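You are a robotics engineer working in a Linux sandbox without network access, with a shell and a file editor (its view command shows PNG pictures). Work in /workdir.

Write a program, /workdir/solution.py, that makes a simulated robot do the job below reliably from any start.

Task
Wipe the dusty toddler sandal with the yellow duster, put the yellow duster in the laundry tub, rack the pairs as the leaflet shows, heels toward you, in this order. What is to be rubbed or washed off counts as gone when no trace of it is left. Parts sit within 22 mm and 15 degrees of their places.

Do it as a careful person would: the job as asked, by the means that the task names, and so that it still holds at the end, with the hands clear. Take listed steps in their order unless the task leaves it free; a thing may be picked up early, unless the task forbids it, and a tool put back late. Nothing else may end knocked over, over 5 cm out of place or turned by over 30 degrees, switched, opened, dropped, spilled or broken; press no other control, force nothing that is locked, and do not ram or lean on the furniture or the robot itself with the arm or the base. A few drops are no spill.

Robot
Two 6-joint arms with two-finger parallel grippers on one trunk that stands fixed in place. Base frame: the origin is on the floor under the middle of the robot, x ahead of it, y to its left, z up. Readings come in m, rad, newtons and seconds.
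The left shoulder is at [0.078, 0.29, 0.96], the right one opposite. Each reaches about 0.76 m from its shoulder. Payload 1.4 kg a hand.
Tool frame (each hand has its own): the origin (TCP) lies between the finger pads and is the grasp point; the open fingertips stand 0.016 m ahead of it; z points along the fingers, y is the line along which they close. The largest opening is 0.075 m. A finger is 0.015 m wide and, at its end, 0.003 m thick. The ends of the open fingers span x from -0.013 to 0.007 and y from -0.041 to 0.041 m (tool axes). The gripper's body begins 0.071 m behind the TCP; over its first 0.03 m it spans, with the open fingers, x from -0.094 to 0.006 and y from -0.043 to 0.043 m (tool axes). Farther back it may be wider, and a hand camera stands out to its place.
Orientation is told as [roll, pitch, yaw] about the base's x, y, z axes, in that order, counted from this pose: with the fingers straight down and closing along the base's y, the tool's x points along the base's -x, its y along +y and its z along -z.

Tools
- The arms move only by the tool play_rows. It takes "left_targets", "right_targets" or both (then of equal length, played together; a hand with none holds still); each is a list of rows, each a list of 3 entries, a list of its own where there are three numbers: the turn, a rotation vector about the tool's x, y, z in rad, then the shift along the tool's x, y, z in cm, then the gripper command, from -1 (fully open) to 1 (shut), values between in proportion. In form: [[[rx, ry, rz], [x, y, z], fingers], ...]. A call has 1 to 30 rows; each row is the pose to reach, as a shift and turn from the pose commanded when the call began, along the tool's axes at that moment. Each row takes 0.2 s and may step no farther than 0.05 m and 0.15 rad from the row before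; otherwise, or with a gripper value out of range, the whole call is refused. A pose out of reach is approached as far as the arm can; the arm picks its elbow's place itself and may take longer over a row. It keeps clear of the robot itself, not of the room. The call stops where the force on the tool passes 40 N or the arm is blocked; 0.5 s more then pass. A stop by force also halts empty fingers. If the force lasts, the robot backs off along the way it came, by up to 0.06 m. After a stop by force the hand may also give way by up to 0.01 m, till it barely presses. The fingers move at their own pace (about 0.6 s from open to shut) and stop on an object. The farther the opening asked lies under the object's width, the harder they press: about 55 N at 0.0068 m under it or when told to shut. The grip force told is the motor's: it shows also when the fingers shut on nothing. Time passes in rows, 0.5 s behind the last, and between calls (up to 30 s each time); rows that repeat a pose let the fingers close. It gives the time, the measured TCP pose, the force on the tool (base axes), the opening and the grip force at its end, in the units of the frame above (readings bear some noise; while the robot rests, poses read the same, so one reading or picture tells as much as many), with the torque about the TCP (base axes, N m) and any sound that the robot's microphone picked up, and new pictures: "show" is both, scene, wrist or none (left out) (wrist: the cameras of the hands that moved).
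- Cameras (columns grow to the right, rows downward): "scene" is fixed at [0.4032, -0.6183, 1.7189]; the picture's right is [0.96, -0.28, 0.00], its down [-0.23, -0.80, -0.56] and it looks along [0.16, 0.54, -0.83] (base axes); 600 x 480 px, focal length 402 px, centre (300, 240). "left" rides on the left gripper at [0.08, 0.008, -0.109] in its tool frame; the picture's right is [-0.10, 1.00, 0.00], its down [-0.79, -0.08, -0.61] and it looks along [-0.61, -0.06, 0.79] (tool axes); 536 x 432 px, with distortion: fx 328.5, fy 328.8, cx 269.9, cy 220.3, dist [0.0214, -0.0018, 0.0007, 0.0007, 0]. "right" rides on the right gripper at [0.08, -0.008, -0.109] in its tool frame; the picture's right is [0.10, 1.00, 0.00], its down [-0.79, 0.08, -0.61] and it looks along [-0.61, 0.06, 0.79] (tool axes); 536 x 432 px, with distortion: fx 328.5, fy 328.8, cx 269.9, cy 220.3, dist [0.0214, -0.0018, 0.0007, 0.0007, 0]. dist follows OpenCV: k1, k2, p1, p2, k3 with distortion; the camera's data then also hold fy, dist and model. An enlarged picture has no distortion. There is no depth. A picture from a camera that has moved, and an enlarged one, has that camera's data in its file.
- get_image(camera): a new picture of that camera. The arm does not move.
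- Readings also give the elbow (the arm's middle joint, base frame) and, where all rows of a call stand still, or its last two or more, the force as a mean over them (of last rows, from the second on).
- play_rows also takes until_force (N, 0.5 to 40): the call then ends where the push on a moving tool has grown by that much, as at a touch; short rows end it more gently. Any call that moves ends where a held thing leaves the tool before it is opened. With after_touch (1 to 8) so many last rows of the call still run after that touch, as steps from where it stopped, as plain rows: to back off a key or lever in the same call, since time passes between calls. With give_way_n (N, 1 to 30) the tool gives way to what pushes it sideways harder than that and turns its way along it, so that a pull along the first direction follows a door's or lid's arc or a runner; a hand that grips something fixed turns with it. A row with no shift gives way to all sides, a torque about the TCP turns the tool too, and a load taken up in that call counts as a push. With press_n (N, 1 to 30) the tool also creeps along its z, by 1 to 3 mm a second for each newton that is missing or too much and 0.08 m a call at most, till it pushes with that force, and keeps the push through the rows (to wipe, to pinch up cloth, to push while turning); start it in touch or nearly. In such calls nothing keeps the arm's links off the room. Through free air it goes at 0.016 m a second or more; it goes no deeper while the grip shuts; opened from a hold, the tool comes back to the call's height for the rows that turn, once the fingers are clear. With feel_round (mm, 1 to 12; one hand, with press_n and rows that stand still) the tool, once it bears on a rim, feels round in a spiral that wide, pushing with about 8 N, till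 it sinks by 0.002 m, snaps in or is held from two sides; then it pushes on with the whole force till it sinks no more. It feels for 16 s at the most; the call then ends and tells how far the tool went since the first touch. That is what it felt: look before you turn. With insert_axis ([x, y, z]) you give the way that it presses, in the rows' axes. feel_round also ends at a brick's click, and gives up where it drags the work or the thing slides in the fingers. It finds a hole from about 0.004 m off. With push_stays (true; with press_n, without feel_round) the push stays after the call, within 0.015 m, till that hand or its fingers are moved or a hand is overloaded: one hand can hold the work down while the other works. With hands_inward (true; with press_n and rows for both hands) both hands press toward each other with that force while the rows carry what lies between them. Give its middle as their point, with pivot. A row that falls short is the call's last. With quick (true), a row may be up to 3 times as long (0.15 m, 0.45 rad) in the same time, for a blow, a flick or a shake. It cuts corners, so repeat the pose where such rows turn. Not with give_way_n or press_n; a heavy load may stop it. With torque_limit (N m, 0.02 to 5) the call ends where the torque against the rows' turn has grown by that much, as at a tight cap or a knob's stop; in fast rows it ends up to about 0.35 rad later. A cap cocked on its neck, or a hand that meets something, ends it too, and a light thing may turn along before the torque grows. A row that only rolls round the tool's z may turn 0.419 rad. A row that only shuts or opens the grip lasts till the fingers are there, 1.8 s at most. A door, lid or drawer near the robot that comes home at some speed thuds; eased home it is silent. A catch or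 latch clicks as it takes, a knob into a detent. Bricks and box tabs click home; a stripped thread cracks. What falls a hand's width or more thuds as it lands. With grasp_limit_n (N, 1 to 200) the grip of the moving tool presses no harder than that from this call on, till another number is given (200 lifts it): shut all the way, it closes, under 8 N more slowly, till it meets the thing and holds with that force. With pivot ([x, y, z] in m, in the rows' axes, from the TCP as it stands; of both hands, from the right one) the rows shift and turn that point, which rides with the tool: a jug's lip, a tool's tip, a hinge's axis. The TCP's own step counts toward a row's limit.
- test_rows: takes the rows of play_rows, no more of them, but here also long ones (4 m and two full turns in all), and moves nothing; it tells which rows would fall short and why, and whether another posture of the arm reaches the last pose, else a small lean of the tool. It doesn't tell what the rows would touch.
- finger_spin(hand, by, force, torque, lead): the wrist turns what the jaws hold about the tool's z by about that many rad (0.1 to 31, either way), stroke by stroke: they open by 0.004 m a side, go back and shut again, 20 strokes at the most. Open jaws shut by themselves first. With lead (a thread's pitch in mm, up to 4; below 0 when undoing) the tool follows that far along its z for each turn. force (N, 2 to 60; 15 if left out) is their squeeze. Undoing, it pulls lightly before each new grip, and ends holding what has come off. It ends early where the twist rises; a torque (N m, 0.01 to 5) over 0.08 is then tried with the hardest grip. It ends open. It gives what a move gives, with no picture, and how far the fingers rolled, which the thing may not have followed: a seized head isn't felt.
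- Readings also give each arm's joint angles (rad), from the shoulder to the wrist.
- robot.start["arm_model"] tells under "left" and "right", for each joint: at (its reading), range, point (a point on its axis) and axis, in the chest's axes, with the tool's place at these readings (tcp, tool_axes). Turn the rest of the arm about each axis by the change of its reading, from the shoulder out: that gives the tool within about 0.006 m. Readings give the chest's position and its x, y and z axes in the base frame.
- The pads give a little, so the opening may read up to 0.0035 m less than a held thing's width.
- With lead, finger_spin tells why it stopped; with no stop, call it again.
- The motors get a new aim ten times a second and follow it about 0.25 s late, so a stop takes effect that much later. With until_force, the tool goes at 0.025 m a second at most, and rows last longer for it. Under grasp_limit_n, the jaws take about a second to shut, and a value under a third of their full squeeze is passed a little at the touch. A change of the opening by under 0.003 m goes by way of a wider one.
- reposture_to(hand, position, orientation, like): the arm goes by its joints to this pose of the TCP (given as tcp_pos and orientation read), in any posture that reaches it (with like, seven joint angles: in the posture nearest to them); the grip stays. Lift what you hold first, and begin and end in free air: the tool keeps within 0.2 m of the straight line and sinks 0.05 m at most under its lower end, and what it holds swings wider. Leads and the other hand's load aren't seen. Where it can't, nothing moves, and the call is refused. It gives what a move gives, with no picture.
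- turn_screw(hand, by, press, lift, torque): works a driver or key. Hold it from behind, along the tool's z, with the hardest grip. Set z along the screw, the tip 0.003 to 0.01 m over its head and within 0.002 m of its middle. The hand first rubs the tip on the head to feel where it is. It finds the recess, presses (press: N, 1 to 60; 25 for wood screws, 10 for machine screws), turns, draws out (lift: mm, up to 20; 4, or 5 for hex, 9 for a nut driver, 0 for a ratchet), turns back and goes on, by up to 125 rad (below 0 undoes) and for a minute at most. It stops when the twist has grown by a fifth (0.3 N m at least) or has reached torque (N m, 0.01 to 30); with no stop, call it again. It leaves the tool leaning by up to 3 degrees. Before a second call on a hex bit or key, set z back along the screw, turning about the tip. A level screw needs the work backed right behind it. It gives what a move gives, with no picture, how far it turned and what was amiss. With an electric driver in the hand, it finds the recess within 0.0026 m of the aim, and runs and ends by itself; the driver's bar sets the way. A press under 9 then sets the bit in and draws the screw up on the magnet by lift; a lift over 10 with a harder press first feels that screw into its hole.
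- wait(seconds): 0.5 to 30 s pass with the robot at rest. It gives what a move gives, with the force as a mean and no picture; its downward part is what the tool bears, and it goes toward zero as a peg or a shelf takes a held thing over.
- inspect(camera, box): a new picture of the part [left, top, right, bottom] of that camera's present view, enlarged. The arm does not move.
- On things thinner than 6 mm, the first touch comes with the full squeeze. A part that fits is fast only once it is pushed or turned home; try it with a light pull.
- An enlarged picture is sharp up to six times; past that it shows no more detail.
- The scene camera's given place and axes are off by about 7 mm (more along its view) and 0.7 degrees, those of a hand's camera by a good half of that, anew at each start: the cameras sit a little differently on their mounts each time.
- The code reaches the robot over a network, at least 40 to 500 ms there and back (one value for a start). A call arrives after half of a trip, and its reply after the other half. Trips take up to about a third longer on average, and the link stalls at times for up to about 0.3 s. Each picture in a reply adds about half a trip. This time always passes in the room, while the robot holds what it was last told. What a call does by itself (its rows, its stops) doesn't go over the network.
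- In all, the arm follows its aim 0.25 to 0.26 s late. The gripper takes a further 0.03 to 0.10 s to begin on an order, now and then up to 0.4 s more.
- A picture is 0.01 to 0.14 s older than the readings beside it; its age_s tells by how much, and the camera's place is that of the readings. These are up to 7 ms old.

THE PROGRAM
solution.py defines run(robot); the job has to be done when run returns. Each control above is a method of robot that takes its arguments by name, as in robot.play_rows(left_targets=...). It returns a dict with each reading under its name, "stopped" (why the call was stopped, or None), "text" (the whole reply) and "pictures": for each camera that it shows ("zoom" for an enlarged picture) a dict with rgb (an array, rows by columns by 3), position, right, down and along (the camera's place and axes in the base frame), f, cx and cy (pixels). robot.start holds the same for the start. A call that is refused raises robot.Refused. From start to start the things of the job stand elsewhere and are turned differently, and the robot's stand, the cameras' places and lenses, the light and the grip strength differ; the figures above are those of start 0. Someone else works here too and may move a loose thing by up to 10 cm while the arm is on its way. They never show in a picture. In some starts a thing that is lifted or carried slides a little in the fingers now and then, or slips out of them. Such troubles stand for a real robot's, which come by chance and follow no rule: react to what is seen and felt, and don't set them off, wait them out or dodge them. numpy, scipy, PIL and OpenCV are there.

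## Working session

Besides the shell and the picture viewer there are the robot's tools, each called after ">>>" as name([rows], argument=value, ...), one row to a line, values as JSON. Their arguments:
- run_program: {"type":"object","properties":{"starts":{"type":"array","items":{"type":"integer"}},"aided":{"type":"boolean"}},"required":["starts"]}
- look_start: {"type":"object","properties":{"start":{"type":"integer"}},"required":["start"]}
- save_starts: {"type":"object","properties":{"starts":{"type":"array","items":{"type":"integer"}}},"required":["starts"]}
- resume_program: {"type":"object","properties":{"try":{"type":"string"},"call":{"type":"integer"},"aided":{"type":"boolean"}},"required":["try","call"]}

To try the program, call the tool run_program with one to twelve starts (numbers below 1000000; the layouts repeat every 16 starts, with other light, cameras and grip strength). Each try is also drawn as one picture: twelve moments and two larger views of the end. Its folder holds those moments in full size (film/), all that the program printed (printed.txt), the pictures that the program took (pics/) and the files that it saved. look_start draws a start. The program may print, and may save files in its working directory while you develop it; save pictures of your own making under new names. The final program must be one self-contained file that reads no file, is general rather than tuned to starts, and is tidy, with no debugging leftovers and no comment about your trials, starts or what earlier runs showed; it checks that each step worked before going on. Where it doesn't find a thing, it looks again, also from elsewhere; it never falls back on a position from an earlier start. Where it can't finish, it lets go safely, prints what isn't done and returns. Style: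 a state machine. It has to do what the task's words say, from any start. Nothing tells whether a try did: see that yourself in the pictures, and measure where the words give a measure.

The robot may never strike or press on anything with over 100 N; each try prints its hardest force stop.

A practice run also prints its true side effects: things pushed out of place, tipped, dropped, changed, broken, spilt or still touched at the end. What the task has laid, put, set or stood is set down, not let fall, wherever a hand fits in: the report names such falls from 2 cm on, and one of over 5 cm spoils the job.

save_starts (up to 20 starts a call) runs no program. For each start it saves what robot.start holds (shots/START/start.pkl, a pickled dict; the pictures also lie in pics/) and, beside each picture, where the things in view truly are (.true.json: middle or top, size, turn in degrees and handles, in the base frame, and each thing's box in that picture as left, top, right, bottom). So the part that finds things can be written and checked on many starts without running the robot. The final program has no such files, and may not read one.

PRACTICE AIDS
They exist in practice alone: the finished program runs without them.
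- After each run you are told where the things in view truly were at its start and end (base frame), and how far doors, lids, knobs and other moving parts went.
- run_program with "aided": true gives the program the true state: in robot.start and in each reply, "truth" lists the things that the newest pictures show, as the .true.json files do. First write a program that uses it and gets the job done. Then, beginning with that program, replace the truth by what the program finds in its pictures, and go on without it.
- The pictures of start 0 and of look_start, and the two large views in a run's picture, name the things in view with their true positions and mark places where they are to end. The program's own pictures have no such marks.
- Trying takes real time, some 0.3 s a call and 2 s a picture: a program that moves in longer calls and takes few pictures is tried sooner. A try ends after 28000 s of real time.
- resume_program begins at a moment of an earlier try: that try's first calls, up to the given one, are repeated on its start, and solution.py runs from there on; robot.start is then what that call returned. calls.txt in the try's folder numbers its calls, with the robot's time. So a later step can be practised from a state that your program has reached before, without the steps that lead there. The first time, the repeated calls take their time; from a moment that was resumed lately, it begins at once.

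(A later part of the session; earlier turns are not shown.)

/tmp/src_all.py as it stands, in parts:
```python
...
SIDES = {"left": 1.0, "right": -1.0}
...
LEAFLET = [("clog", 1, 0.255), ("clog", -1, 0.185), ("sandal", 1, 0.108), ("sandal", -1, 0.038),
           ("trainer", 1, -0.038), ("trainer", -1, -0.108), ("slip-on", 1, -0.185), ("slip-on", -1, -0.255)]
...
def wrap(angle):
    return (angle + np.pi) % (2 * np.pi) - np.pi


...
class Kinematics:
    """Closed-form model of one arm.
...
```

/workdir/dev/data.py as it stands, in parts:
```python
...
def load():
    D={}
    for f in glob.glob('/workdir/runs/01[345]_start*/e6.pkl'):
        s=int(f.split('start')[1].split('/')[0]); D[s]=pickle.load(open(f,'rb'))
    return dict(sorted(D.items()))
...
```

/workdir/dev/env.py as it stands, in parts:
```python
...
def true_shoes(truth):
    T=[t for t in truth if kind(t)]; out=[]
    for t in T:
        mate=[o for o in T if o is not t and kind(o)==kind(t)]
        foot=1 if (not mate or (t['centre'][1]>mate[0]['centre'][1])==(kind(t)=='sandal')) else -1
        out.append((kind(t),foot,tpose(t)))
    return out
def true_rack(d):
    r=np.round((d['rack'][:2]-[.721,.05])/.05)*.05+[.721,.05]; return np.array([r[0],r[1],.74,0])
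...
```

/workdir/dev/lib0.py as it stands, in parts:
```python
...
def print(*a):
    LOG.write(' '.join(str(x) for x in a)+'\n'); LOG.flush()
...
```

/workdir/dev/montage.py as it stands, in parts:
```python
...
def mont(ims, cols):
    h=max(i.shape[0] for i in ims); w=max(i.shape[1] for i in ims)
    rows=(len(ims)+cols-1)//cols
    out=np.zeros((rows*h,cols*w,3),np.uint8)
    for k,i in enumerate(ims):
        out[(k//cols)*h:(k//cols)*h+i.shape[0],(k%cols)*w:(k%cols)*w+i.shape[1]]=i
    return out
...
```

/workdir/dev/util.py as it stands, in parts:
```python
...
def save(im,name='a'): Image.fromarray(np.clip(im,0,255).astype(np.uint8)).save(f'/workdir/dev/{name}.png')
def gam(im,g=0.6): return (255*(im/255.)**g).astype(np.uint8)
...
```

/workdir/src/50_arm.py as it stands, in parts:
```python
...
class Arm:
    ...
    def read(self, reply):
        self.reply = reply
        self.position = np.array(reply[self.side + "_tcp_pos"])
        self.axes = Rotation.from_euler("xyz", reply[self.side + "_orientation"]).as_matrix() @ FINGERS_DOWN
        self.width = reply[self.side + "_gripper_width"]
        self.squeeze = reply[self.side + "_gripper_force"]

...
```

```bash
cd /workdir; cat src/40_scene.py src/50_arm.py
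```

```text
# ---------------------------------------------------------------- where the things are

class Trouble(Exception):
    """A step did not go as it should."""


class Thing:
    """A thing's shape and its pose (x, y, z, heading) as the scene camera has it; None while not known."""

    def __init__(self, name, shape):
        self.name, self.shape, self.pose, self.merit = name, shape, None, 0.0

    @property
    def solid(self):
        return placed(self.shape.triangles, self.pose)

    def distance(self, points):
        return self.shape.distance(unplaced(points, self.pose))


class Shoe(Thing):
    def __init__(self, kind, foot, place):
        super().__init__(f"{'left' if foot > 0 else 'right'} {kind}", shoe_shape(KINDS[kind], foot))
        self.kind, self.foot, self.place = KINDS[kind], foot, place


class Scene:
    """Finds the things of the job with the scene camera, and keeps track of them."""

    def __init__(self, robot):
        self.robot = robot
        self.camera = View(robot.start["pictures"]["scene"])
        self.rack, self.tub = Thing("rack", rack_shape()), Thing("tub", tub_shape())
        self.leaflet = Thing("leaflet", block_shape(0.1, 0.36, 0.26, "white"))
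        self.duster = Thing("duster", block_shape(0.06, 0.06, 0.03, "yellow"))
        self.shoes = [Shoe(*step) for step in LEAFLET]
        self.cloth = np.zeros((0, 3))
        self.ground = np.zeros((0, 2))
        self.views = []

    def known(self, *but):
        """The things with a modelled look whose poses are known."""
        return [t for t in (self.rack, self.tub, *self.shoes) if t.pose is not None and t not in but]

    def obstacles(self, *but):
        return self.known(*but) + [t for t in (self.leaflet, self.duster) if t.pose is not None and t not in but]

    def solids(self, *but):
        return np.vstack([NOTHING] + [thing.solid for thing in self.known(*but)])

    def goal(self, shoe):
        return np.r_[spot((-0.0034, shoe.place, RACK_TOP), self.rack.pose), self.rack.pose[3]]

    def floor(self, points):
        """The height of what bears a thing at these places: the rack, the tub or the table."""
        height = np.full(points.shape[:-1], TABLE)
        for thing, half, top in ((self.rack, (0.086, 0.3), RACK_TOP), (self.tub, (0.09, 0.083), 0.004)):
            if thing.pose is not None:
                height[(np.abs(unplaced(points, thing.pose)[..., :2]) < half).all(-1)] += top
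        return height

    def places(self, xs, ys):
        """A grid of places given in the rack's axes, each at the height of what lies there."""
        places = placed(grid(xs, ys, [0.0]), self.rack.pose)
        places[:, 2] = self.floor(places)
        return places.reshape(len(xs), len(ys), 3)

    def zoom(self, points):
        """An enlarged picture of the part of the scene that holds these points."""
        at, full = self.camera.project(points)[0], self.camera.size
        size = np.ceil(full * np.clip((np.ptp(at, axis=0) / full).max(), 1 / 7, 1)).astype(int)
        corner = np.clip((at.min(0) + at.max(0) - size) / 2, 0, full - size).astype(int)
        reply = self.robot.inspect(camera="scene", box=[*corner.tolist(), *(corner + size).tolist()])
        return View(reply["pictures"]["zoom"])

    def close_up(self, pose):
        return self.zoom(pose[:3] + grid([-0.09, 0.09], [-0.09, 0.09], [0.0, 0.05]))

    def best_view(self, pose):
        return min(self.views, key=lambda view: np.abs(view.project(pose[:3] + 0.02 * UP)[0] / view.size - 0.5).max())

    def survey(self):
        """Look at the whole table and bring all poses up to date."""
        if self.rack.pose is None:
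            self.find_rack()
        self.views = [self.zoom(placed(grid([-0.3, 0.08], [-0.06 * end, 0.6 * end], [0.0, 0.07]), self.rack.pose))
                      for end in (1, -1)]
        self.follow_rack()
        self.find_duster()
        for thing in self.known(self.rack):
            fit = refine(self.best_view(thing.pose), thing.shape, thing.pose, self.solids(thing))
            thing.pose = fit.pose if merit(fit) > max(thing.merit - 0.15, 1.2) else None
        if self.tub.pose is None:
            self.find_tub()
        self.find_shoes()
        if not len(self.ground) and all(shoe.pose is not None for shoe in self.shoes):
            feet = [placed(t.shape.points * 0.9, t.pose)[:, :2] for t in self.known()] + [self.cloth[:, :2]]
            self.ground = cv2.convexHull(np.vstack(feet).astype(np.float32))[:, 0]

    def find_rack(self):
        view = View(self.robot.get_image(camera="scene")["pictures"]["scene"])
        xs, ys = np.arange(0.35, 1.0, 0.008), span(0.45, 0.008)
        places = near_colour(view, "wood", grid(xs, ys, [TABLE]).reshape(len(xs), -1, 3), 0.01)
        starts = search(view, self.rack.shape, places, deg(span(24, 3)), count=4, apart=0.02)
        fit = max((refine(view, self.rack.shape, pose) for pose in starts), key=merit, default=None)
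        if fit is None or merit(fit) < 1.4:
            raise Trouble("the rack is not to be seen")
        self.rack.pose = fit.pose

    def follow_rack(self):
        """Fit the rack in both views. Its slats repeat, so the poses one slat to each side are tried too."""
        tries = []
        for slats in (0, 1, -1):
            start = np.r_[spot((0, 0.0356 * slats, 0), self.rack.pose), self.rack.pose[3]]
            fits = [refine(view, self.rack.shape, start, self.solids(self.rack)) for view in self.views]
            tries.append(np.average([np.r_[fit.pose, merit(fit)] for fit in fits], 0, [fit.share + 1e-6 for fit in fits]))
            if self.rack.merit and np.linalg.norm(tries[0][:2] - self.rack.pose[:2]) < 0.003:
                break
        best = max(tries, key=lambda row: row[4])
        if best[4] < 1.2:
            self.rack.pose, self.rack.merit = None, 0.0
            raise Trouble("the rack is not where it was")
        self.rack.pose, self.rack.merit = best[:4], best[4]
        self.leaflet.pose = np.r_[spot((0.225, 0, 0), self.rack.pose), self.rack.pose[3]]

    def find_tub(self):
        fits = []
        for view in self.views:
            places = near_colour(view, "aqua", self.places(span(0.3, 0.01), span(0.7, 0.01)), 0.07)
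            starts = search(view, self.tub.shape, places[places[:, 2] == TABLE], deg(np.arange(-80, 91, 10)), count=4)
            fits += [refine(view, self.tub.shape, pose, self.solids()) for pose in starts]
        fit = max((fit for fit in fits if fit.share > 0.4 and merit(fit) > 1.3), key=merit, default=None)
        if fit:
            self.tub.pose, self.tub.merit = fit.pose, merit(fit)

    def find_duster(self):
        """The duster is the largest yellow patch; `cloth` holds points of it."""
        patches = []
        for view in self.views:
            labels, count = ndimage.label(view.yellow)
            for label in np.flatnonzero(np.bincount(labels.ravel())[1:] > 80) + 1:
                pixels = np.argwhere(labels == label)[::3, ::-1].astype(float)
                height = np.median(self.floor(view.onto(pixels, TABLE + 0.03))) + 0.013
                points = view.onto(pixels, height)
                if np.linalg.norm(points.mean(0) - self.rack.pose[:3]) < 0.75:
                    patches.append((len(points) / view.scale(points.mean(0)) ** 2, points))
        self.cloth = max(patches, key=lambda patch: patch[0], default=(0, np.zeros((0, 3))))[1]
        self.duster.pose = np.r_[self.cloth.mean(0) - 0.013 * UP, 0.0] if len(self.cloth) else None

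    def find_shoes(self):
        """Search for the shoes whose poses are not known, taking the clearest first, then fit them closely."""
        missing = [shoe for shoe in self.shoes if shoe.pose is None]
        places = self.places(np.arange(-0.34, 0.2, 0.007), span(0.68, 0.007))
        for _ in range(2):
            fits = []
            for shoe in {shoe.kind.colour + shoe.name[-4:]: shoe for shoe in missing if shoe.pose is None}.values():
                for view in self.views:
                    near = near_colour(view, shoe.kind.colour, places, 0.035)
                    near = near[self.vacant(near, 0.012) & [self.best_view(place) is view for place in near]]
                    starts = search(view, shoe.shape, near, deg(np.arange(0, 360, 15)), self.solids())
                    fits += [(refine(view, shoe.shape, pose, self.solids()), shoe.kind) for pose in starts]
            for fit, kind in sorted(fits, key=lambda pair: -merit(pair[0])):
                shoe = next((shoe for shoe in missing if shoe.kind is kind and shoe.pose is None), None)
                spine = placed(grid(span(0.05, 0.025), [0], [0.02]), fit.pose)
                if shoe and merit(fit) > 1.25 and fit.share > 0.35 and self.vacant(spine, 0.008).all():
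                    shoe.pose = fit.pose
        found = [shoe for shoe in missing if shoe.pose is not None]
        leftness = {shoe: self.examine(shoe) for shoe in found}
        for left, right in zip(self.shoes[::2], self.shoes[1::2]):
            if left in found and right in found and leftness[left] < leftness[right]:
                left.pose, right.pose = right.pose, left.pose
        for shoe in found:
            if shoe.pose is not None:
                fit = refine(self.best_view(shoe.pose), shoe.shape, shoe.pose, self.solids(shoe), (3, 2, 1.5))
                shoe.pose, shoe.merit = fit.pose, merit(fit)

    def vacant(self, points, margin):
        free = np.ones(len(points), bool)
        for shoe in self.known(self.rack, self.tub):
            free &= shoe.distance(points) > margin
        return free

    def examine(self, shoe):
        """Fit a shoe afresh in a close-up. Tells how much better a left shoe fits there than a right one."""
        view, others = self.close_up(shoe.pose), self.solids(shoe)
        places = shoe.pose[:3] + grid(span(0.03, 0.005), span(0.03, 0.005), [0])
        starts = [shoe.pose] + search(view, shoe.shape, places, deg(np.arange(0, 360, 15)), others, 4, 0.012)
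        shoe.pose = max((refine(view, shoe.shape, pose, others) for pose in starts), key=merit).pose
        pair = [mate for mate in self.shoes if mate.kind is shoe.kind]
        left, right = (refine(view, mate.shape, shoe.pose, others, (3, 2, 1.5, 1.5)) for mate in pair)
        return left.edges - right.edges



# ---------------------------------------------------------------- moving an arm

class Arm:
    """Plays tool paths given in the base frame, and keeps the latest readings."""

    def __init__(self, robot, side):
        self.robot, self.side = robot, side
        self.kin = Kinematics(robot.start["arm_model"][side], np.array(robot.start["chest position"]))
        self.rest = np.array([SIDES[side] * 1.15, 1.5, 1.6, 1.45, 0.0, 0.0])
        self.read(robot.start)
        self.aim, self.aim_axes, self.opening = self.position, self.axes, self.width

    def read(self, reply):
        self.reply = reply
        self.position = np.array(reply[self.side + "_tcp_pos"])
        self.axes = Rotation.from_euler("xyz", reply[self.side + "_orientation"]).as_matrix() @ FINGERS_DOWN
        self.width = reply[self.side + "_gripper_width"]
        self.squeeze = reply[self.side + "_gripper_force"]

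    @property
    def posture(self):
        return self.kin.posture(self.aim, self.aim_axes)

    def follow(self, positions, axes, step=0.04, dwell=0, **options):
        """Pass through the poses in rows of about `step` metres, then stand for `dwell` rows."""
        positions = np.vstack([self.aim, positions])
        turns = Rotation.from_matrix(np.concatenate([self.aim_axes[None], axes]))
        legs = (turns[:-1].inv() * turns[1:]).as_rotvec()
        cost = np.maximum(np.linalg.norm(np.diff(positions, axis=0), axis=1) / step,
                          np.linalg.norm(legs, axis=1) / min(0.14, 3.5 * step))
        marks = np.r_[0, np.cumsum(cost + 1e-9)]
        count = max(1, int(np.ceil(marks[-1] - 1e-6)))
        where = np.interp(np.linspace(0, marks[-1], count + 1)[1:], marks, np.arange(len(marks)))
        where = np.r_[where, [where[-1]] * dwell]
        leg = np.minimum(where.astype(int), len(legs) - 1)
        part = (where - leg)[:, None]
        positions = positions[leg] + part * (positions[leg + 1] - positions[leg])
        axes = (turns[leg] * Rotation.from_rotvec(part * legs[leg])).as_matrix()
        for first in range(0, len(where), 30):
            self.play(positions[first:first + 30], axes[first:first + 30], options)

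    def play(self, positions, axes, options):
        fingers = float(np.clip(1 - 2 * self.opening / FULL_OPENING, -1, 1))
        rows = [[turn_vector(self.aim_axes.T @ a).tolist(), (100 * (p - self.aim) @ self.aim_axes).tolist(), fingers]
                for p, a in zip(positions, axes)]
        reply = self.robot.play_rows(**{self.side + "_targets": rows}, **options)
        self.read(reply)
        self.aim, self.aim_axes = positions[-1], axes[-1]
        if reply["stopped"] or "out of reach" in reply["text"]:
            self.aim, self.aim_axes = self.position, self.axes
            raise Trouble(f"the {self.side} hand was stopped: {reply['stopped'] or 'out of reach'}")

    def move(self, position, axes=None, **options):
        self.follow(np.array([position]), np.array([self.aim_axes if axes is None else axes]), **options)

    def shift(self, by, **options):
        self.move(self.aim + by, **options)

    def grip(self, opening, **options):
        self.opening = opening
        self.shift(np.zeros(3), dwell=2, **options)
```

View /workdir/start0/pics/000_scene.png

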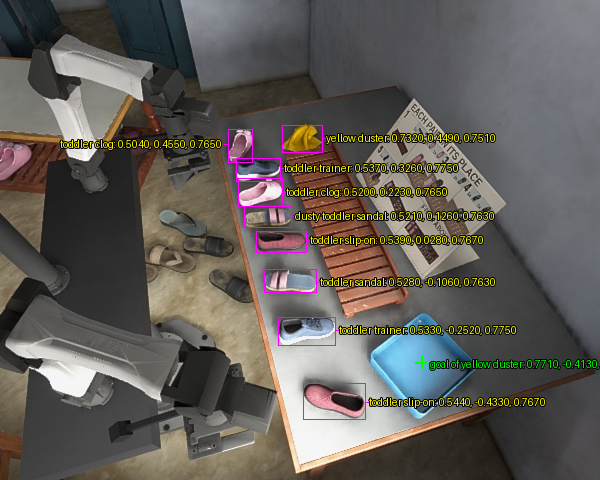

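```bash
cd /workdir; cat dev/env.py dev/data.py dev/t_survey.py dev/hdr.py dev/util.py dev/show.py; cat dev/e5.py; cat dev/e6.py; ls shots shots/* | head -40
```

```text
import sys,os; sys.path.insert(0,'/workdir/dev')
from util import *; from data import *
def _load(upto):
    code=''.join(open(f).read() for f in sorted(glob.glob('/workdir/src/*.py')) if os.path.basename(f)<upto)
    open('/tmp/src_all.py','w').write(code); return compile(code,'/tmp/src_all.py','exec')
exec(_load(globals().get('UPTO','4')))
CAM=pickle.load(open('/workdir/dev/fit.pkl','rb'))[1]
def true_view(pic,s):
    v=View(pic); v.eye=v.eye+CAM[s][:3]; v.axes=v.axes@turn(CAM[s][3:]); return v
def true_shoes(truth):
    T=[t for t in truth if kind(t)]; out=[]
    for t in T:
        mate=[o for o in T if o is not t and kind(o)==kind(t)]
        foot=1 if (not mate or (t['centre'][1]>mate[0]['centre'][1])==(kind(t)=='sandal')) else -1
        out.append((kind(t),foot,tpose(t)))
    return out
def true_rack(d):
    r=np.round((d['rack'][:2]-[.721,.05])/.05)*.05+[.721,.05]; return np.array([r[0],r[1],.74,0])
def true_tub(truth):
    t=[t for t in truth if t['name']=='tub'][0]; return np.array([*t['top'][:2],.74,np.radians(t['yaw']+90)])
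NONE=np.zeros((0,3,3))
def outline(im,view,shape,pose,col=(0,255,0),others=NONE):
    u=view.project(placed(shape.points,pose))[0]
    for e in shape.marks(view,pose,others)[2]: poly(im,u[e],col)
    return im
import pickle,glob,numpy as np
def load():
    D={}
    for f in glob.glob('/workdir/runs/01[345]_start*/e6.pkl'):
        s=int(f.split('start')[1].split('/')[0]); D[s]=pickle.load(open(f,'rb'))
    return dict(sorted(D.items()))
def kind(t):
    for k in ('clog','sandal','trainer','slip-on'):
        if k in t['name']: return k
def tpose(t):
    return np.array([t['centre'][0],t['centre'][1],t['centre'][2]-t['size'][2]/2,np.radians(t['yaw']+90)])
UPTO='5'
exec(open('/workdir/dev/env.py').read())
import time
D=load()
class Fake:
    def __init__(s,d): s.d=d; s.start={'pictures':{'scene':d['scene']}}
    def get_image(s,camera): return s.start
    def inspect(s,camera,box):
        c=s.d['scene']; mid=(np.array([box[0]+box[2],box[1]+box[3]])/2-[c['cx'],c['cy']])/c['f']
        L=s.d['halves'] if box[2]-box[0]>.42*c['f']/1.2 and s.n<2 else [p for t,p in s.d['shoes']]; s.n+=1
        return {'pictures':{'zoom':min(L,key=lambda p:np.linalg.norm((np.array([300-p['cx'],240-p['cy']])/p['f'])-mid))}}
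def surveyed(s):
    f=Fake(D[s]); f.n=0; sc=Scene(f); ex=sc.examine; sc.left={}
    def examine(sh): r=ex(sh); sc.left[tuple(sh.pose[:2])]=r; return r
    sc.examine=examine; sc.survey(); return sc
if __name__=='__main__':
  for s in eval(sys.argv[1]):
    t0=time.time(); sc=surveyed(s); d=D[s]; tv=true_view(d['scene'],s); line=[]
    def err(th,p):
        if th.pose is None: return 'NONE'
        e=sc.camera.onto(tv.project(p[:3])[0],TABLE); h=sc.camera.onto(tv.project(spot((.05,0,0),p))[0],TABLE)-e
        return f"{np.linalg.norm(th.pose[:2]-e[:2])*1000:.0f}/{np.degrees(wrap((th.pose[3]-np.arctan2(h[1],h[0]))*(2 if th is sc.tub else 1))):.0f}/{th.merit:.1f}"
    TS={(k,f):p for k,f,p in true_shoes(d['truth'])}; L=[]
    for sh,(k,f,_) in zip(sc.shoes,LEAFLET):
        line.append(err(sh,TS[k,f]))
        L.append(0 if sh.pose is None else round(100*f*min(sc.left.items(),key=lambda x:np.linalg.norm(x[0]-sh.pose[:2]))[1]))
    print(s,err(sc.rack,true_rack(d)),err(sc.tub,true_tub(d['truth'])),*line,L,(sc.duster.pose-sc.rack.pose)[:2].round(3),round(time.time()-t0),flush=True)
    pickle.dump([t.pose for t in [sc.rack,sc.tub,sc.duster]+sc.shoes],open(f'/tmp/poses{s}.pkl','wb'))

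import pickle, time
np.set_printoptions(precision=4, suppress=True, linewidth=200)
LOG=open('log.txt','w')
def log(*a):
    LOG.write(' '.join(str(x) for x in a)+'\n'); LOG.flush()
def things(d,name):
    return [t for t in d['truth'] if name in t['name']]
import numpy as np, cv2, pickle, json, glob, sys
from PIL import Image
from scipy.spatial.transform import Rotation as Rot
sys.path.insert(0,'/workdir/dev')
from montage import mont
np.set_printoptions(precision=4, suppress=True, linewidth=200)
def rv(v): return Rot.from_rotvec(np.asarray(v,float)).as_matrix()
def lg(R): return Rot.from_matrix(R).as_rotvec()
DOWN=np.diag([-1.,1,-1])
def readR(o): return Rot.from_euler('xyz',o).as_matrix()@DOWN
def px(cam,p):
    d=np.array(p)-cam['position']; z=d@cam['along']
    return np.stack([cam['cx']+cam['f']*(d@cam['right'])/z, cam['cy']+cam['f']*(d@cam['down'])/z],-1)
def save(im,name='a'): Image.fromarray(np.clip(im,0,255).astype(np.uint8)).save(f'/workdir/dev/{name}.png')
def gam(im,g=0.6): return (255*(im/255.)**g).astype(np.uint8)
def poly(im,u,c,closed=False,t=1): cv2.polylines(im,[np.round(np.array(u)*16).astype(np.int32)],closed,c,t,cv2.LINE_AA,4)
def loadpic(f):
    c={k:(np.array(v) if isinstance(v,list) else v) for k,v in json.load(open(f[:-4]+'.json')).items()}
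    c['rgb']=np.array(Image.open(f).convert('RGB')); return c
def topview(cam,c,yaw,z,L=0.09,W=0.045,res=0.00025):
    ya=np.radians(yaw+90); u=np.array([np.cos(ya),np.sin(ya),0]); v=np.array([-u[1],u[0],0])
    A,B=np.meshgrid(np.arange(L,-L,-res),np.arange(W,-W,-res),indexing='ij')
    P=np.array([c[0],c[1],z])+A[...,None]*u+B[...,None]*v
    m=px(cam,P).astype(np.float32)
    return cv2.remap(cam['rgb'],m[...,0],m[...,1],cv2.INTER_CUBIC)
import sys,glob; sys.path.insert(0,'/workdir/dev')
from montage import mont
import numpy as np, cv2
from PIL import Image
# usage: show.py glob cols [scale] [gamma] [slice]
fs=sorted(glob.glob(sys.argv[1])); cols=int(sys.argv[2]); sc=float(sys.argv[3]) if len(sys.argv)>3 else 1; g=float(sys.argv[4]) if len(sys.argv)>4 else 1
if len(sys.argv)>5: fs=eval('fs[%s]'%sys.argv[5]) if ':' in sys.argv[5] else [fs[int(i)] for i in sys.argv[5].split(',')]
ims=[]
for f in fs:
    im=(255*(np.array(Image.open(f).convert('RGB'))/255.)**g).astype(np.uint8)
    im=cv2.resize(im,None,fx=sc,fy=sc,interpolation=cv2.INTER_AREA)
    cv2.putText(im,f.split('/')[-1][:-4],(3,14),0,0.45,(255,255,0),1); ims.append(im)
Image.fromarray(mont(ims,cols)).save('/workdir/dev/a.png'); print(len(fs))
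def settle(a,p,R,n=2,log=''):
    for k in range(n):
        e=p-a.p; w=lg(R@a.R.T)
        if np.linalg.norm(e)<0.002: break
        d=a.go(a.cp+e,rv(w)@a.cR,hold=0,log=log+' fix')
    return a.d
def near(d,name,p):
    return min(things(d,name),key=lambda t:np.linalg.norm(np.array(t['centre'])-p))
def run(robot):
    A={h:Arm(robot,h) for h in('left','right')}
    cam=robot.start['pictures']['scene']; Z=np.array([0,0,1.]); out=[]
    jobs=[('clog',0.21,'left',0.235,36,0.025),('dusty',0.11,'left',0.158,42,0.016),('toddler sandal',-0.1,'left',0.088,46,0.016),('trainer',0.3,'left',0.012,56,0.04),('trainer',-0.2,'right',-0.058,48,0.04),('slip',0,'right',-0.135,42,0.03),('slip',-0.4,'right',-0.205,38,0.03)]
    for name,y,h,ty,tilt,gz in jobs:
        a=A[h]; s=near(a.d,name,[0.53,y,0.76]); c=np.array(s['centre']); hd=s['yaw']+90; u=np.array([np.cos(np.radians(hd)),np.sin(np.radians(hd)),0])
        print('=====',name,s)
        def rep(tag):
            t=near(a.d,name,a.p); cc=np.array(t['centre'])
            print('   ',tag,'centre',t['centre'],'head',t['yaw']+90,'tilt',t['tilt'],'foot',t['foot_top_z'][0],'in tool',(1000*a.R.T@(cc-a.p)).round(0)); out.append((name,h,tag,a.d,t))
        g=c-0.04*u; g[2]=0.74+gz; R=ori(hd,tilt)
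        if h=='right' and name=='trainer': A['left'].go([0.33,0.45,0.93],ori(20,10))
        a.go(g+0.13*Z,R,g=-1,step=0.045,hold=0)
        a.go(g+0.06*Z,hold=0); settle(a,g+0.06*Z,R,1)
        d=a.go(a.cp-0.06*Z,step=0.02,hold=1,log='down',show='wrist'); rep('down')
        d=a.go(a.cp,g=1,hold=2,log='shut'); rep('shut')
        d=a.go(g+0.11*Z,hold=0,log='lift'); rep('lift')
        T=np.array([0.7176-0.04,ty,0.778+gz]); R=ori(0,tilt)
        a.go(T+[-0.07,0,0.08],R,hold=0); rep('via')
        a.go(T+0.025*Z,hold=0,step=0.03); settle(a,T+0.025*Z,R,1); rep('over'); out.append(robot.get_image(camera=h))
        a.go(a.cp-0.03*Z,step=0.01,hold=1,log='set'); rep('set')
        a.go(a.cp,g=1-2*(a.w+0.012)/0.075,hold=2,log='open'); rep('open')
        a.go(a.cp+[-0.04,0,0.06],hold=0,step=0.02); a.go(a.cp+[-0.07,0,0.04],hold=0); rep('away')
    pickle.dump(out,open('e5.pkl','wb'))
def px(cam,p):
    d=np.array(p)-cam['position']; z=d@cam['along']
    return np.stack([cam['cx']+cam['f']*(d@cam['right'])/z, cam['cy']+cam['f']*(d@cam['down'])/z],-1)
def zoom(robot,cam,p,size):
    dist=np.linalg.norm(np.array(p)-cam['position']); w=int(np.clip(size*cam['f']/dist/5,16,120))*5
    H,W=cam['rgb'].shape[:2]; h=w*4//5; u=px(cam,p)
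    x0=int(np.clip(u[0]-w/2,0,W-w)); y0=int(np.clip(u[1]-h/2,0,H-h))
    return robot.inspect(camera='scene',box=[x0,y0,x0+w,y0+h])['pictures']['zoom']
def run(robot):
    A={h:Arm(robot,h) for h in SIDES}
    for a in A.values(): a.follow(*a.kin.sweep(a.posture,a.rest))
    d=robot.get_image(camera='scene'); cam=d['pictures']['scene']
    out={'scene':cam,'truth':d['truth'],'shoes':[],'hand':[]}
    du=np.array(things(d,'duster')[0]['centre']); rack=du+[-0.011,-0.399,0.03]; out['rack']=rack
    out['halves']=[zoom(robot,cam,rack+[-0.09,y,0],0.75) for y in (0.28,-0.33)]
    S=[t for t in things(d,'toddler') if 'rack' not in t['name']]
    for t in S: out['shoes'].append((t,zoom(robot,cam,t['centre'],0.26)))
    S.sort(key=lambda t:-t['centre'][1])
    rng=np.random.default_rng(int(abs(S[0]['centre'][0]*1e4)))
    for h,part in (('left',S[:4]),('right',S[:3:-1])):
        a=A[h]
        for t in part:
            c=np.array(t['centre']); hd=deg(t['yaw']+90)
            yaw=hd if abs(wrap(hd))<deg(100) else wrap(hd+np.pi)
            g=c-0.04*about(2,yaw)[:,0]; g[2]=0.85
            ts=[x for x in rng.permutation(np.arange(0,45,5)) if a.kin.slack(g+0.04*UP,attitude(yaw,deg(x)))>0.05 and a.kin.slack(g,attitude(yaw,deg(x)))>0.05]
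            if not ts: continue
            R=attitude(yaw,deg(min(ts[:2]))); g=g-0.03*R[:,2]*0
            a.follow(*a.kin.sweep(a.posture,a.kin.posture(g+0.04*UP,R)))
            a.move(g,show='wrist',dwell=1)
            out['hand'].append((h,t,a.reply)); a.shift(0.04*UP)
        a.follow(*a.kin.sweep(a.posture,a.rest))
    pickle.dump(out,open('e6.pkl','wb'))
shots:
0
1
10
11
12
13
14
15
2
3
4
5
6
7
8
9

shots/0:
pics
start.pkl

shots/1:
pics
start.pkl

shots/10:
pics
start.pkl

shots/11:
pics
start.pkl

shots/12:
pics
start.pkl

shots/13:
pics
```

```bash
cd /workdir; cat > /tmp/l.py <<'E'
UPTO='6'
exec(open('/workdir/dev/env.py').read())
D=load()
for s,d in D.items():
    TS={(k,f):p for k,f,p in true_shoes(d['truth'])}; r=true_rack(d)
    print(s,r[:2],' '.join(f"{k[:2]}{'L' if f>0 else 'R'}({1000*(TS[k,f][0]-r[0]):.0f},{1000*(TS[k,f][1]-r[1]):.0f},{np.degrees(wrap(TS[k,f][3])):.0f})" for k,f,_ in LEAFLET))
st=pickle.load(open('/workdir/shots/0/start.pkl','rb'))
k=Kinematics(st['arm_model']['left'],np.array(st['chest position']))
print(k.base,k.offset,k.links,k.wrist,np.degrees(k.low),np.degrees(k.high)); print(st.keys())
print(D[0]['truth'][:3])
E
python3 /tmp/l.py
```

```text
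0 [0.721 0.05 ] clL(-201,173,7) clR(-217,405,57) saL(-200,76,-7) saR(-193,-156,157) trL(-188,-302,-3) trR(-184,276,-4) slL(-177,-483,146) slR(-182,-22,-11)
1 [0.721 0.05 ] clL(-172,159,0) clR(-176,409,148) saL(-192,68,2) saR(-190,-162,-4) trL(-194,-257,-9) trR(-179,289,-9) slL(-254,-383,134) slR(-206,-69,-2)
2 [0.721 0.05 ] clL(-197,169,1) clR(-193,406,116) saL(-196,72,11) saR(-178,-147,4) trL(-188,-255,13) trR(-187,251,-10) slL(-210,-428,22) slR(-199,-51,168)
3 [0.721 0.05 ] clL(-203,178,-2) clR(-221,472,-10) saL(-199,74,2) saR(-224,-177,3) trL(-192,-275,2) trR(-199,282,-28) slL(-137,-433,-119) slR(-204,-22,-10)
4 [0.721 0.05 ] clL(-183,173,7) clR(-248,419,108) saL(-200,86,0) saR(-179,-193,5) trL(-162,-356,1) trR(-199,272,16) slL(-152,-507,-27) slR(-188,-44,27)
5 [0.721 0.05 ] clL(-199,161,6) clR(-202,427,-22) saL(-206,56,9) saR(-220,-137,164) trL(-189,-271,2) trR(-192,300,14) slL(-220,-443,83) slR(-175,-43,4)
6 [0.721 0.05 ] clL(-178,160,12) clR(-199,436,87) saL(-201,61,-7) saR(-183,-146,-4) trL(-190,-263,-16) trR(-185,257,-9) slL(-170,-442,32) slR(-188,-60,5)
7 [0.721 0.05 ] clL(-187,158,1) clR(-171,453,-108) saL(-201,68,-11) saR(-181,-159,6) trL(-187,-251,6) trR(-204,252,-11) slL(-226,-411,83) slR(-204,-46,-11)
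8 [0.721 0.05 ] clL(-209,169,20) clR(-202,453,130) saL(-186,52,8) saR(-204,-166,2) trL(-191,-293,-18) trR(-197,287,-16) slL(-180,-453,0) slR(-176,-31,0)
9 [0.721 0.05 ] clL(-207,193,-1) clR(-204,434,91) saL(-205,47,-10) saR(-184,-186,0) trL(-188,-280,-15) trR(-191,275,-7) slL(-189,-443,162) slR(-186,-71,7)
10 [0.671 0.   ] clL(-172,168,-3) clR(-174,475,159) saL(-202,52,5) saR(-202,-173,0) trL(-206,-274,-4) trR(-199,266,1) slL(-136,-433,-179) slR(-179,-41,171)
11 [ 0.621 -0.05 ] clL(-189,175,19) clR(-174,413,4) saL(-180,34,-4) saR(-227,-179,111) trL(-138,-478,-31) trR(-200,277,179) slL(-157,-366,-2) slR(-198,-53,178)
12 [0.721 0.05 ] clL(-194,169,0) clR(-141,470,55) saL(-193,72,-12) saR(-201,-170,166) trL(-183,-270,6) trR(-191,247,5) slL(-199,-429,176) slR(-193,-46,7)
13 [0.671 0.   ] clL(-180,170,-1) clR(-111,486,81) saL(-183,85,-1) saR(-184,-140,6) trL(-191,-297,29) trR(-185,255,0) slL(-118,-480,-127) slR(-198,-38,157)
14 [0.671 0.   ] clL(-202,179,15) clR(-130,473,27) saL(-199,73,6) saR(-184,-162,2) trL(-216,-293,-10) trR(-179,295,-19) slL(-189,-424,-48) slR(-190,-71,-180)
15 [0.721 0.05 ] clL(-207,176,1) clR(-205,477,96) saL(-194,68,5) saR(-188,-199,0) trL(-196,-285,-2) trR(-190,261,1) slL(-188,-376,-172) slR(-191,-32,-7)
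[0.0601 0.3001 0.96  ] 0.02000024999843753 [np.float64(0.2640028219546148), np.float64(0.2522400642245398), np.float64(0.07403863478239743)] [-0.044   0.     -0.1663] [-100.      -27.9991   14.3239  -74.2349  -88.     -118.0001] [100.     178.001  161.2441 101.7651  88.     118.0001]
dict_keys(['stopped', 'text', 'time_s', 'left_tcp_pos', 'left_orientation', 'left_wrist_force', 'left_ft_torque', 'left_gripper_width', 'left_gripper_force', 'left_joint angles', 'left_elbow', 'right_tcp_pos', 'right_orientation', 'right_wrist_force', 'right_ft_torque', 'right_gripper_width', 'right_gripper_force', 'right_joint angles', 'right_elbow', 'chest position', 'chest axes', 'pictures', 'arm_model'])
[{'name': 'yellow duster', 'centre': [0.732, 0.449, 0.751], 'corners': [[0.716, 0.501, 0.745], [0.641, 0.423, 0.741], [0.72, 0.372, 0.748], [0.787, 0.409, 0.742]], 'top_z': 0.773}, {'name': 'dusty toddler sandal', 'centre': [0.521, 0.126, 0.763], 'size': [0.056, 0.144, 0.046], 'yaw': -97.0, 'tilt': 0, 'foot_top_z': [0.74, 0.786]}, {'name': 'tub', 'top': [0.771, -0.413, 0.744], 'size': [0.169, 0.184], 'yaw': -70.0}]
```

```bash
cd /workdir; cat > /tmp/l.py <<'E'
UPTO='6'
exec(open('/workdir/dev/env.py').read())
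D=load()
H=pickle.load(open('dev/handerr.pkl','rb'))
print(type(H),list(H.items())[:2] if isinstance(H,dict) else H[:2])
res=[]
for s in D:
    for side in SIDES:
        E=np.array([np.r_[H[s,n][0]] if isinstance(H[s,n],tuple) else H[s,n] for n,(h,t,r) in enumerate(D[s]['hand']) if h==side and (s,n) in H])
        if len(E)>1: res.append((E-E.mean(0))*np.sqrt(len(E)/(len(E)-1)))
res=np.vstack(res); print(res.std(0)[:3]*1000,np.degrees(res.std(0)[3:6]),np.abs(res).max(0)[:3]*1000,np.degrees(np.abs(res).max(0)[3:6]))
ims=[]
for s in (3,6):
  TS=true_shoes(D[s]['truth'])
  for k,f,_ in LEAFLET:
    p=[x[2] for x in TS if x[0]==k and x[1]==f][0]
    h=[r['pictures'][h] for h,t,r in D[s]['hand'] if np.linalg.norm(np.array(t['centre'][:2])-p[:2])<.01]
    im=h[0]['rgb'][90:400,170:370] if h else np.zeros((310,200,3),np.uint8)
    ims.append(gam(im,.75))
save(mont(ims,8))
E
python3 /tmp/l.py
```

```text
<class 'dict'> [((0, 0), (np.float64(0.7445866247415401), array([ 0.0036,  0.0014, -0.001 , -0.0202,  0.0342,  0.0233]))), ((0, 1), (np.float64(0.7169313023939528), array([-0.0022,  0.0013, -0.0017, -0.017 ,  0.0031,  0.0298])))]
[47.0967] [] [189.9606] []
```

View /workdir/dev/a.png

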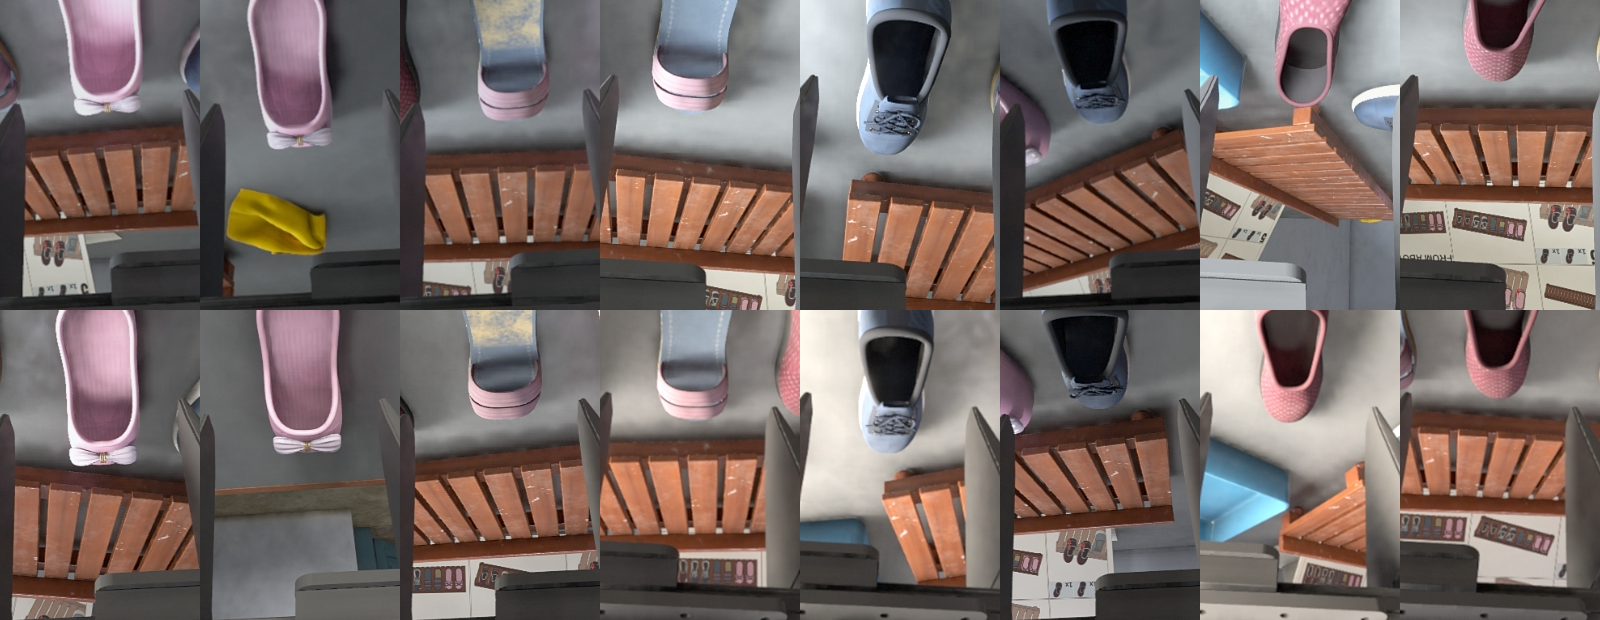

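```bash
cd /workdir; cat > /tmp/l.py <<'E'
UPTO='6'
exec(open('/workdir/dev/env.py').read())
D=load()
H=pickle.load(open('dev/handerr.pkl','rb'))
res=[];M=[]
for s in D:
    for side in SIDES:
        E=np.array([H[s,n][1] for n,(h,t,r) in enumerate(D[s]['hand']) if h==side and (s,n) in H])
        if len(E)>1: res.append((E-E.mean(0))*np.sqrt(len(E)/(len(E)-1))); M.append(E.mean(0))
res=np.vstack(res); print(res.std(0)[:3]*1000,np.degrees(res.std(0)[3:6]),np.abs(res).max(0)[:3]*1000,np.degrees(np.abs(res).max(0)[3:6]))
M=np.array(M); print(M.mean(0)[:3]*1000,M.std(0)[:3]*1000,np.degrees(M.mean(0)[3:]),np.degrees(M.std(0)[3:]))
print(np.median(np.abs(res),0)[:3]*1000/.67,np.degrees(np.median(np.abs(res),0)[3:])/.67)
E
python3 /tmp/l.py; cat dev/fitshape2.py | head -120
```

```text
[2.0922 3.4486 2.6214] [1.0765 0.918  0.4359] [ 7.9453 12.5293 10.7174] [3.2205 4.366  1.6356]
[-1.0804 -0.0426  0.121 ] [0.8435 2.1779 1.6781] [ 0.1682  0.2832 -0.2647] [1.2702 1.6609 1.4848]
[1.9966 2.5301 2.3305] [1.0244 0.6768 0.3496]
exec(open('/workdir/dev/fitshape.py').read().split("if __name__")[0])
import scipy.sparse as sp, scipy.sparse.linalg as spl
V=views(); sh=pickle.load(open('/workdir/dev/shifts.pkl','rb'))
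KN=np.linspace(-.075,.075,6)
def bend(P,a):   # lateral offset of the centre line by station, at the sole and at 50 mm
    lo=CubicSpline(KN,a[:6])(P[:,0]); hi=CubicSpline(KN,a[6:])(P[:,0]); w=np.clip(P[:,2]/0.05,0,1.2)
    return CubicSpline(KN,[.3,.2,1.2,1.1,-1,-2.1])(P[:,0])/1000
def allverts(k,v,sign):
    P=verts(k,v[:-12]); P[:,1]+=sign*bend(P,v[-12:]); return P
def build(k,v,sign):
    S=shoe_shape(*unpack(k,v[:-12])); S.points=allverts(k,v,sign); c=S.points[S.faces]
    S.middles=c.mean(1); S.normals=np.cross(c[:,2]-c[:,0],c[:,3]-c[:,1])/2; S.triangles=np.vstack([c[:,:3],c[:,[0,2,3]]]); return S
par={k:np.r_[pack(k),np.zeros(12)] for k in INIT}; p0={k:par[k].copy() for k in par}
for v,c in zip(V,sh):
    w=v['view']; v['mm']=w.f/w.project(v['pose'][:3])[1]/1000; v['sh']=(c-w.centre)/v['mm']; v['eye0']=w.eye.copy(); v['ax0']=w.axes.copy()
    mate=[p for k,p in v['others'] if k==v['k']][0]; v['sign']=1 if (v['pose'][1]>mate[1])==(v['k']=='sandal') else -1
    v['G']=[g.astype(np.float16) for g in grad(w,0.6*v['mm'])]; v['dp']=np.zeros(3)
cam={}
for s in range(16):
    m=np.median([v['sh'] for v in V if v['s']==s],0); d=np.median([v['view'].project(v['pose'][:3])[1] for v in V if v['s']==s])
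    cam[s]=np.array([0,0,0,m[1]/d/1000,-m[0]/d/1000,0])
def setcam(v,c): v['view'].eye=v['eye0']+c[:3]; v['view'].axes=v['ax0']@turn(c[3:])
def vp(v): return v['pose']+[v['dp'][0],v['dp'][1],0,v['dp'][2]]
off={}; n=0
for k in par: off[k]=n; n+=len(par[k])
for s in cam: off[s]=n; n+=6
for v in V: v['o']=n; n+=3
cam=pickle.load(open('/workdir/dev/fit.pkl','rb'))[1]
for it,R in enumerate([5,5,4,4,3,3,2.5,2.5,2,2,2]):
    S={(k,g):build(k,par[k],g) for k in par for g in (1,-1)}
    dP={(k,g):np.array([allverts(k,par[k]+np.eye(len(par[k]))[i]*.1,g)-S[k,g].points for i in range(len(par[k]))])*10 for k,g in S}
    H=np.zeros((n,n)); b=np.zeros(n); tot=[]; flips=0
    for v in V:
        setcam(v,cam[v['s']]); w=v['view']; pose=vp(v); oth=np.vstack([placed(S[k,1].triangles,p) for k,p in v['others']]); G=[g.astype(np.float32) for g in v['G']]
        sp_=S[v['k'],v['sign']]; E=sp_.marks(w,pose,oth)[2]; m,nr,l=edges2d(w,sp_.points,E,pose)
        o=span(R,0.25); e=estr(G,m+(o*v['mm'])[:,None,None]*nr,nr); ew=e*np.exp(-.5*(o/(R*.6))**2)[:,None]; i=ew.argmax(0); r=o[i]; q=e[i,np.arange(len(i))]
        wt=(l/v['mm']/6)*q**2/(1+(r/(R/3))**2); tot.append((estr(G,m,nr)*l).sum()/l.sum())
        def f(P,pose): return (w.project(placed(P[...,E,:].mean(-2),pose))[0]*nr).sum(-1)/v['mm']
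        f0=f(sp_.points,pose); J=[(f(sp_.points+dP[v['k'],v['sign']]*.1,pose)-f0)*10]
        for j in range(6):
            setcam(v,cam[v['s']]+np.eye(6)[j]*1e-4); J.append([(f(sp_.points,pose)-f0)*1e4])
        setcam(v,cam[v['s']])
        for j in (0,1,3): J.append([(f(sp_.points,pose+np.eye(4)[j]*1e-4)-f0)*1e4])
        J=np.vstack(J); idx=np.r_[off[v['k']]+np.arange(len(par[v['k']])),off[v['s']]+np.arange(6),v['o']+np.arange(3)]
        H[np.ix_(idx,idx)]+=(J*wt)@J.T; b[idx]+=(J*wt)@r
    def prior(i,val,sig): H[i,i]+=1/sig**2; b[i]-=val/sig**2
    for k in par:
        sig=np.full(len(par[k]),1.0); sig[6:10]=0.1
        prior(off[k]+np.arange(len(par[k])),par[k]-p0[k],sig); i=off[k]+np.arange(len(par[k])); H[i,i]+=0.5
    for s in cam: prior(off[s]+np.arange(6),cam[s],np.array([.006]*3+[.01]*3))
    for v in V: prior(v['o']+np.arange(3),v['dp'],np.array([.0003,.0003,.005]))
    x=np.linalg.solve(H,b)
    for k in par: par[k]+=x[off[k]:off[k]+len(par[k])]
    for s in cam: cam[s]+=x[off[s]:off[s]+6]
    for v in V: v['dp']+=x[v['o']:v['o']+3]
    print(it,np.round([np.mean([t for t,v in zip(tot,V) if v['k']==k]) for k in par],3),flush=True)
pickle.dump((par,cam),open('/workdir/dev/fit.pkl','wb'))
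for k in par: r,b,s=unpack(k,par[k][:-12]); print(k,np.round(r).astype(int).tolist(),np.round(s).astype(int).tolist())
S={(k,g):build(k,par[k],g) for k in par for g in (1,-1)}; ims=[]
for k in INIT:
    for v in [v for v in V if v['k']==k and v['s'] in (5,8)]:
        setcam(v,cam[v['s']]); oth=np.vstack([placed(S[k,1].triangles,p) for k,p in v['others']]); s_=S[k,v['sign']]
        ims.append(draw(v['view'],s_.points,s_.marks(v['view'],vp(v),oth)[2],vp(v))[60:420,60:540])
save(mont(ims,4))
for k in par:
    out=[]
    for v in V:
        if v['k']!=k: continue
        setcam(v,cam[v['s']]); oth=np.vstack([placed(S[k,1].triangles,p) for k,p in v['others']]); G=[g.astype(np.float32) for g in v['G']]; sc=[]
        for g in (v['sign'],-v['sign']):
            E=S[k,g].marks(v['view'],v['pose'],oth)[2]; P=v['pose']+grid(span(.002,.0005),span(.003,.0005),[0],span(.04,.01))
            m,nr,l=edges2d(v['view'],S[k,g].points,E,v['pose']); u=v['view'].project(placed(S[k,g].points[E].mean(1),P))[0]; sc.append(((estr(G,u,nr)*l).sum(1)/l.sum()).max())
        out.append((v['s'],v['sign'],int(100*(sc[0]-sc[1]))))
    print(k,[o[2] for o in sorted(out)])
```

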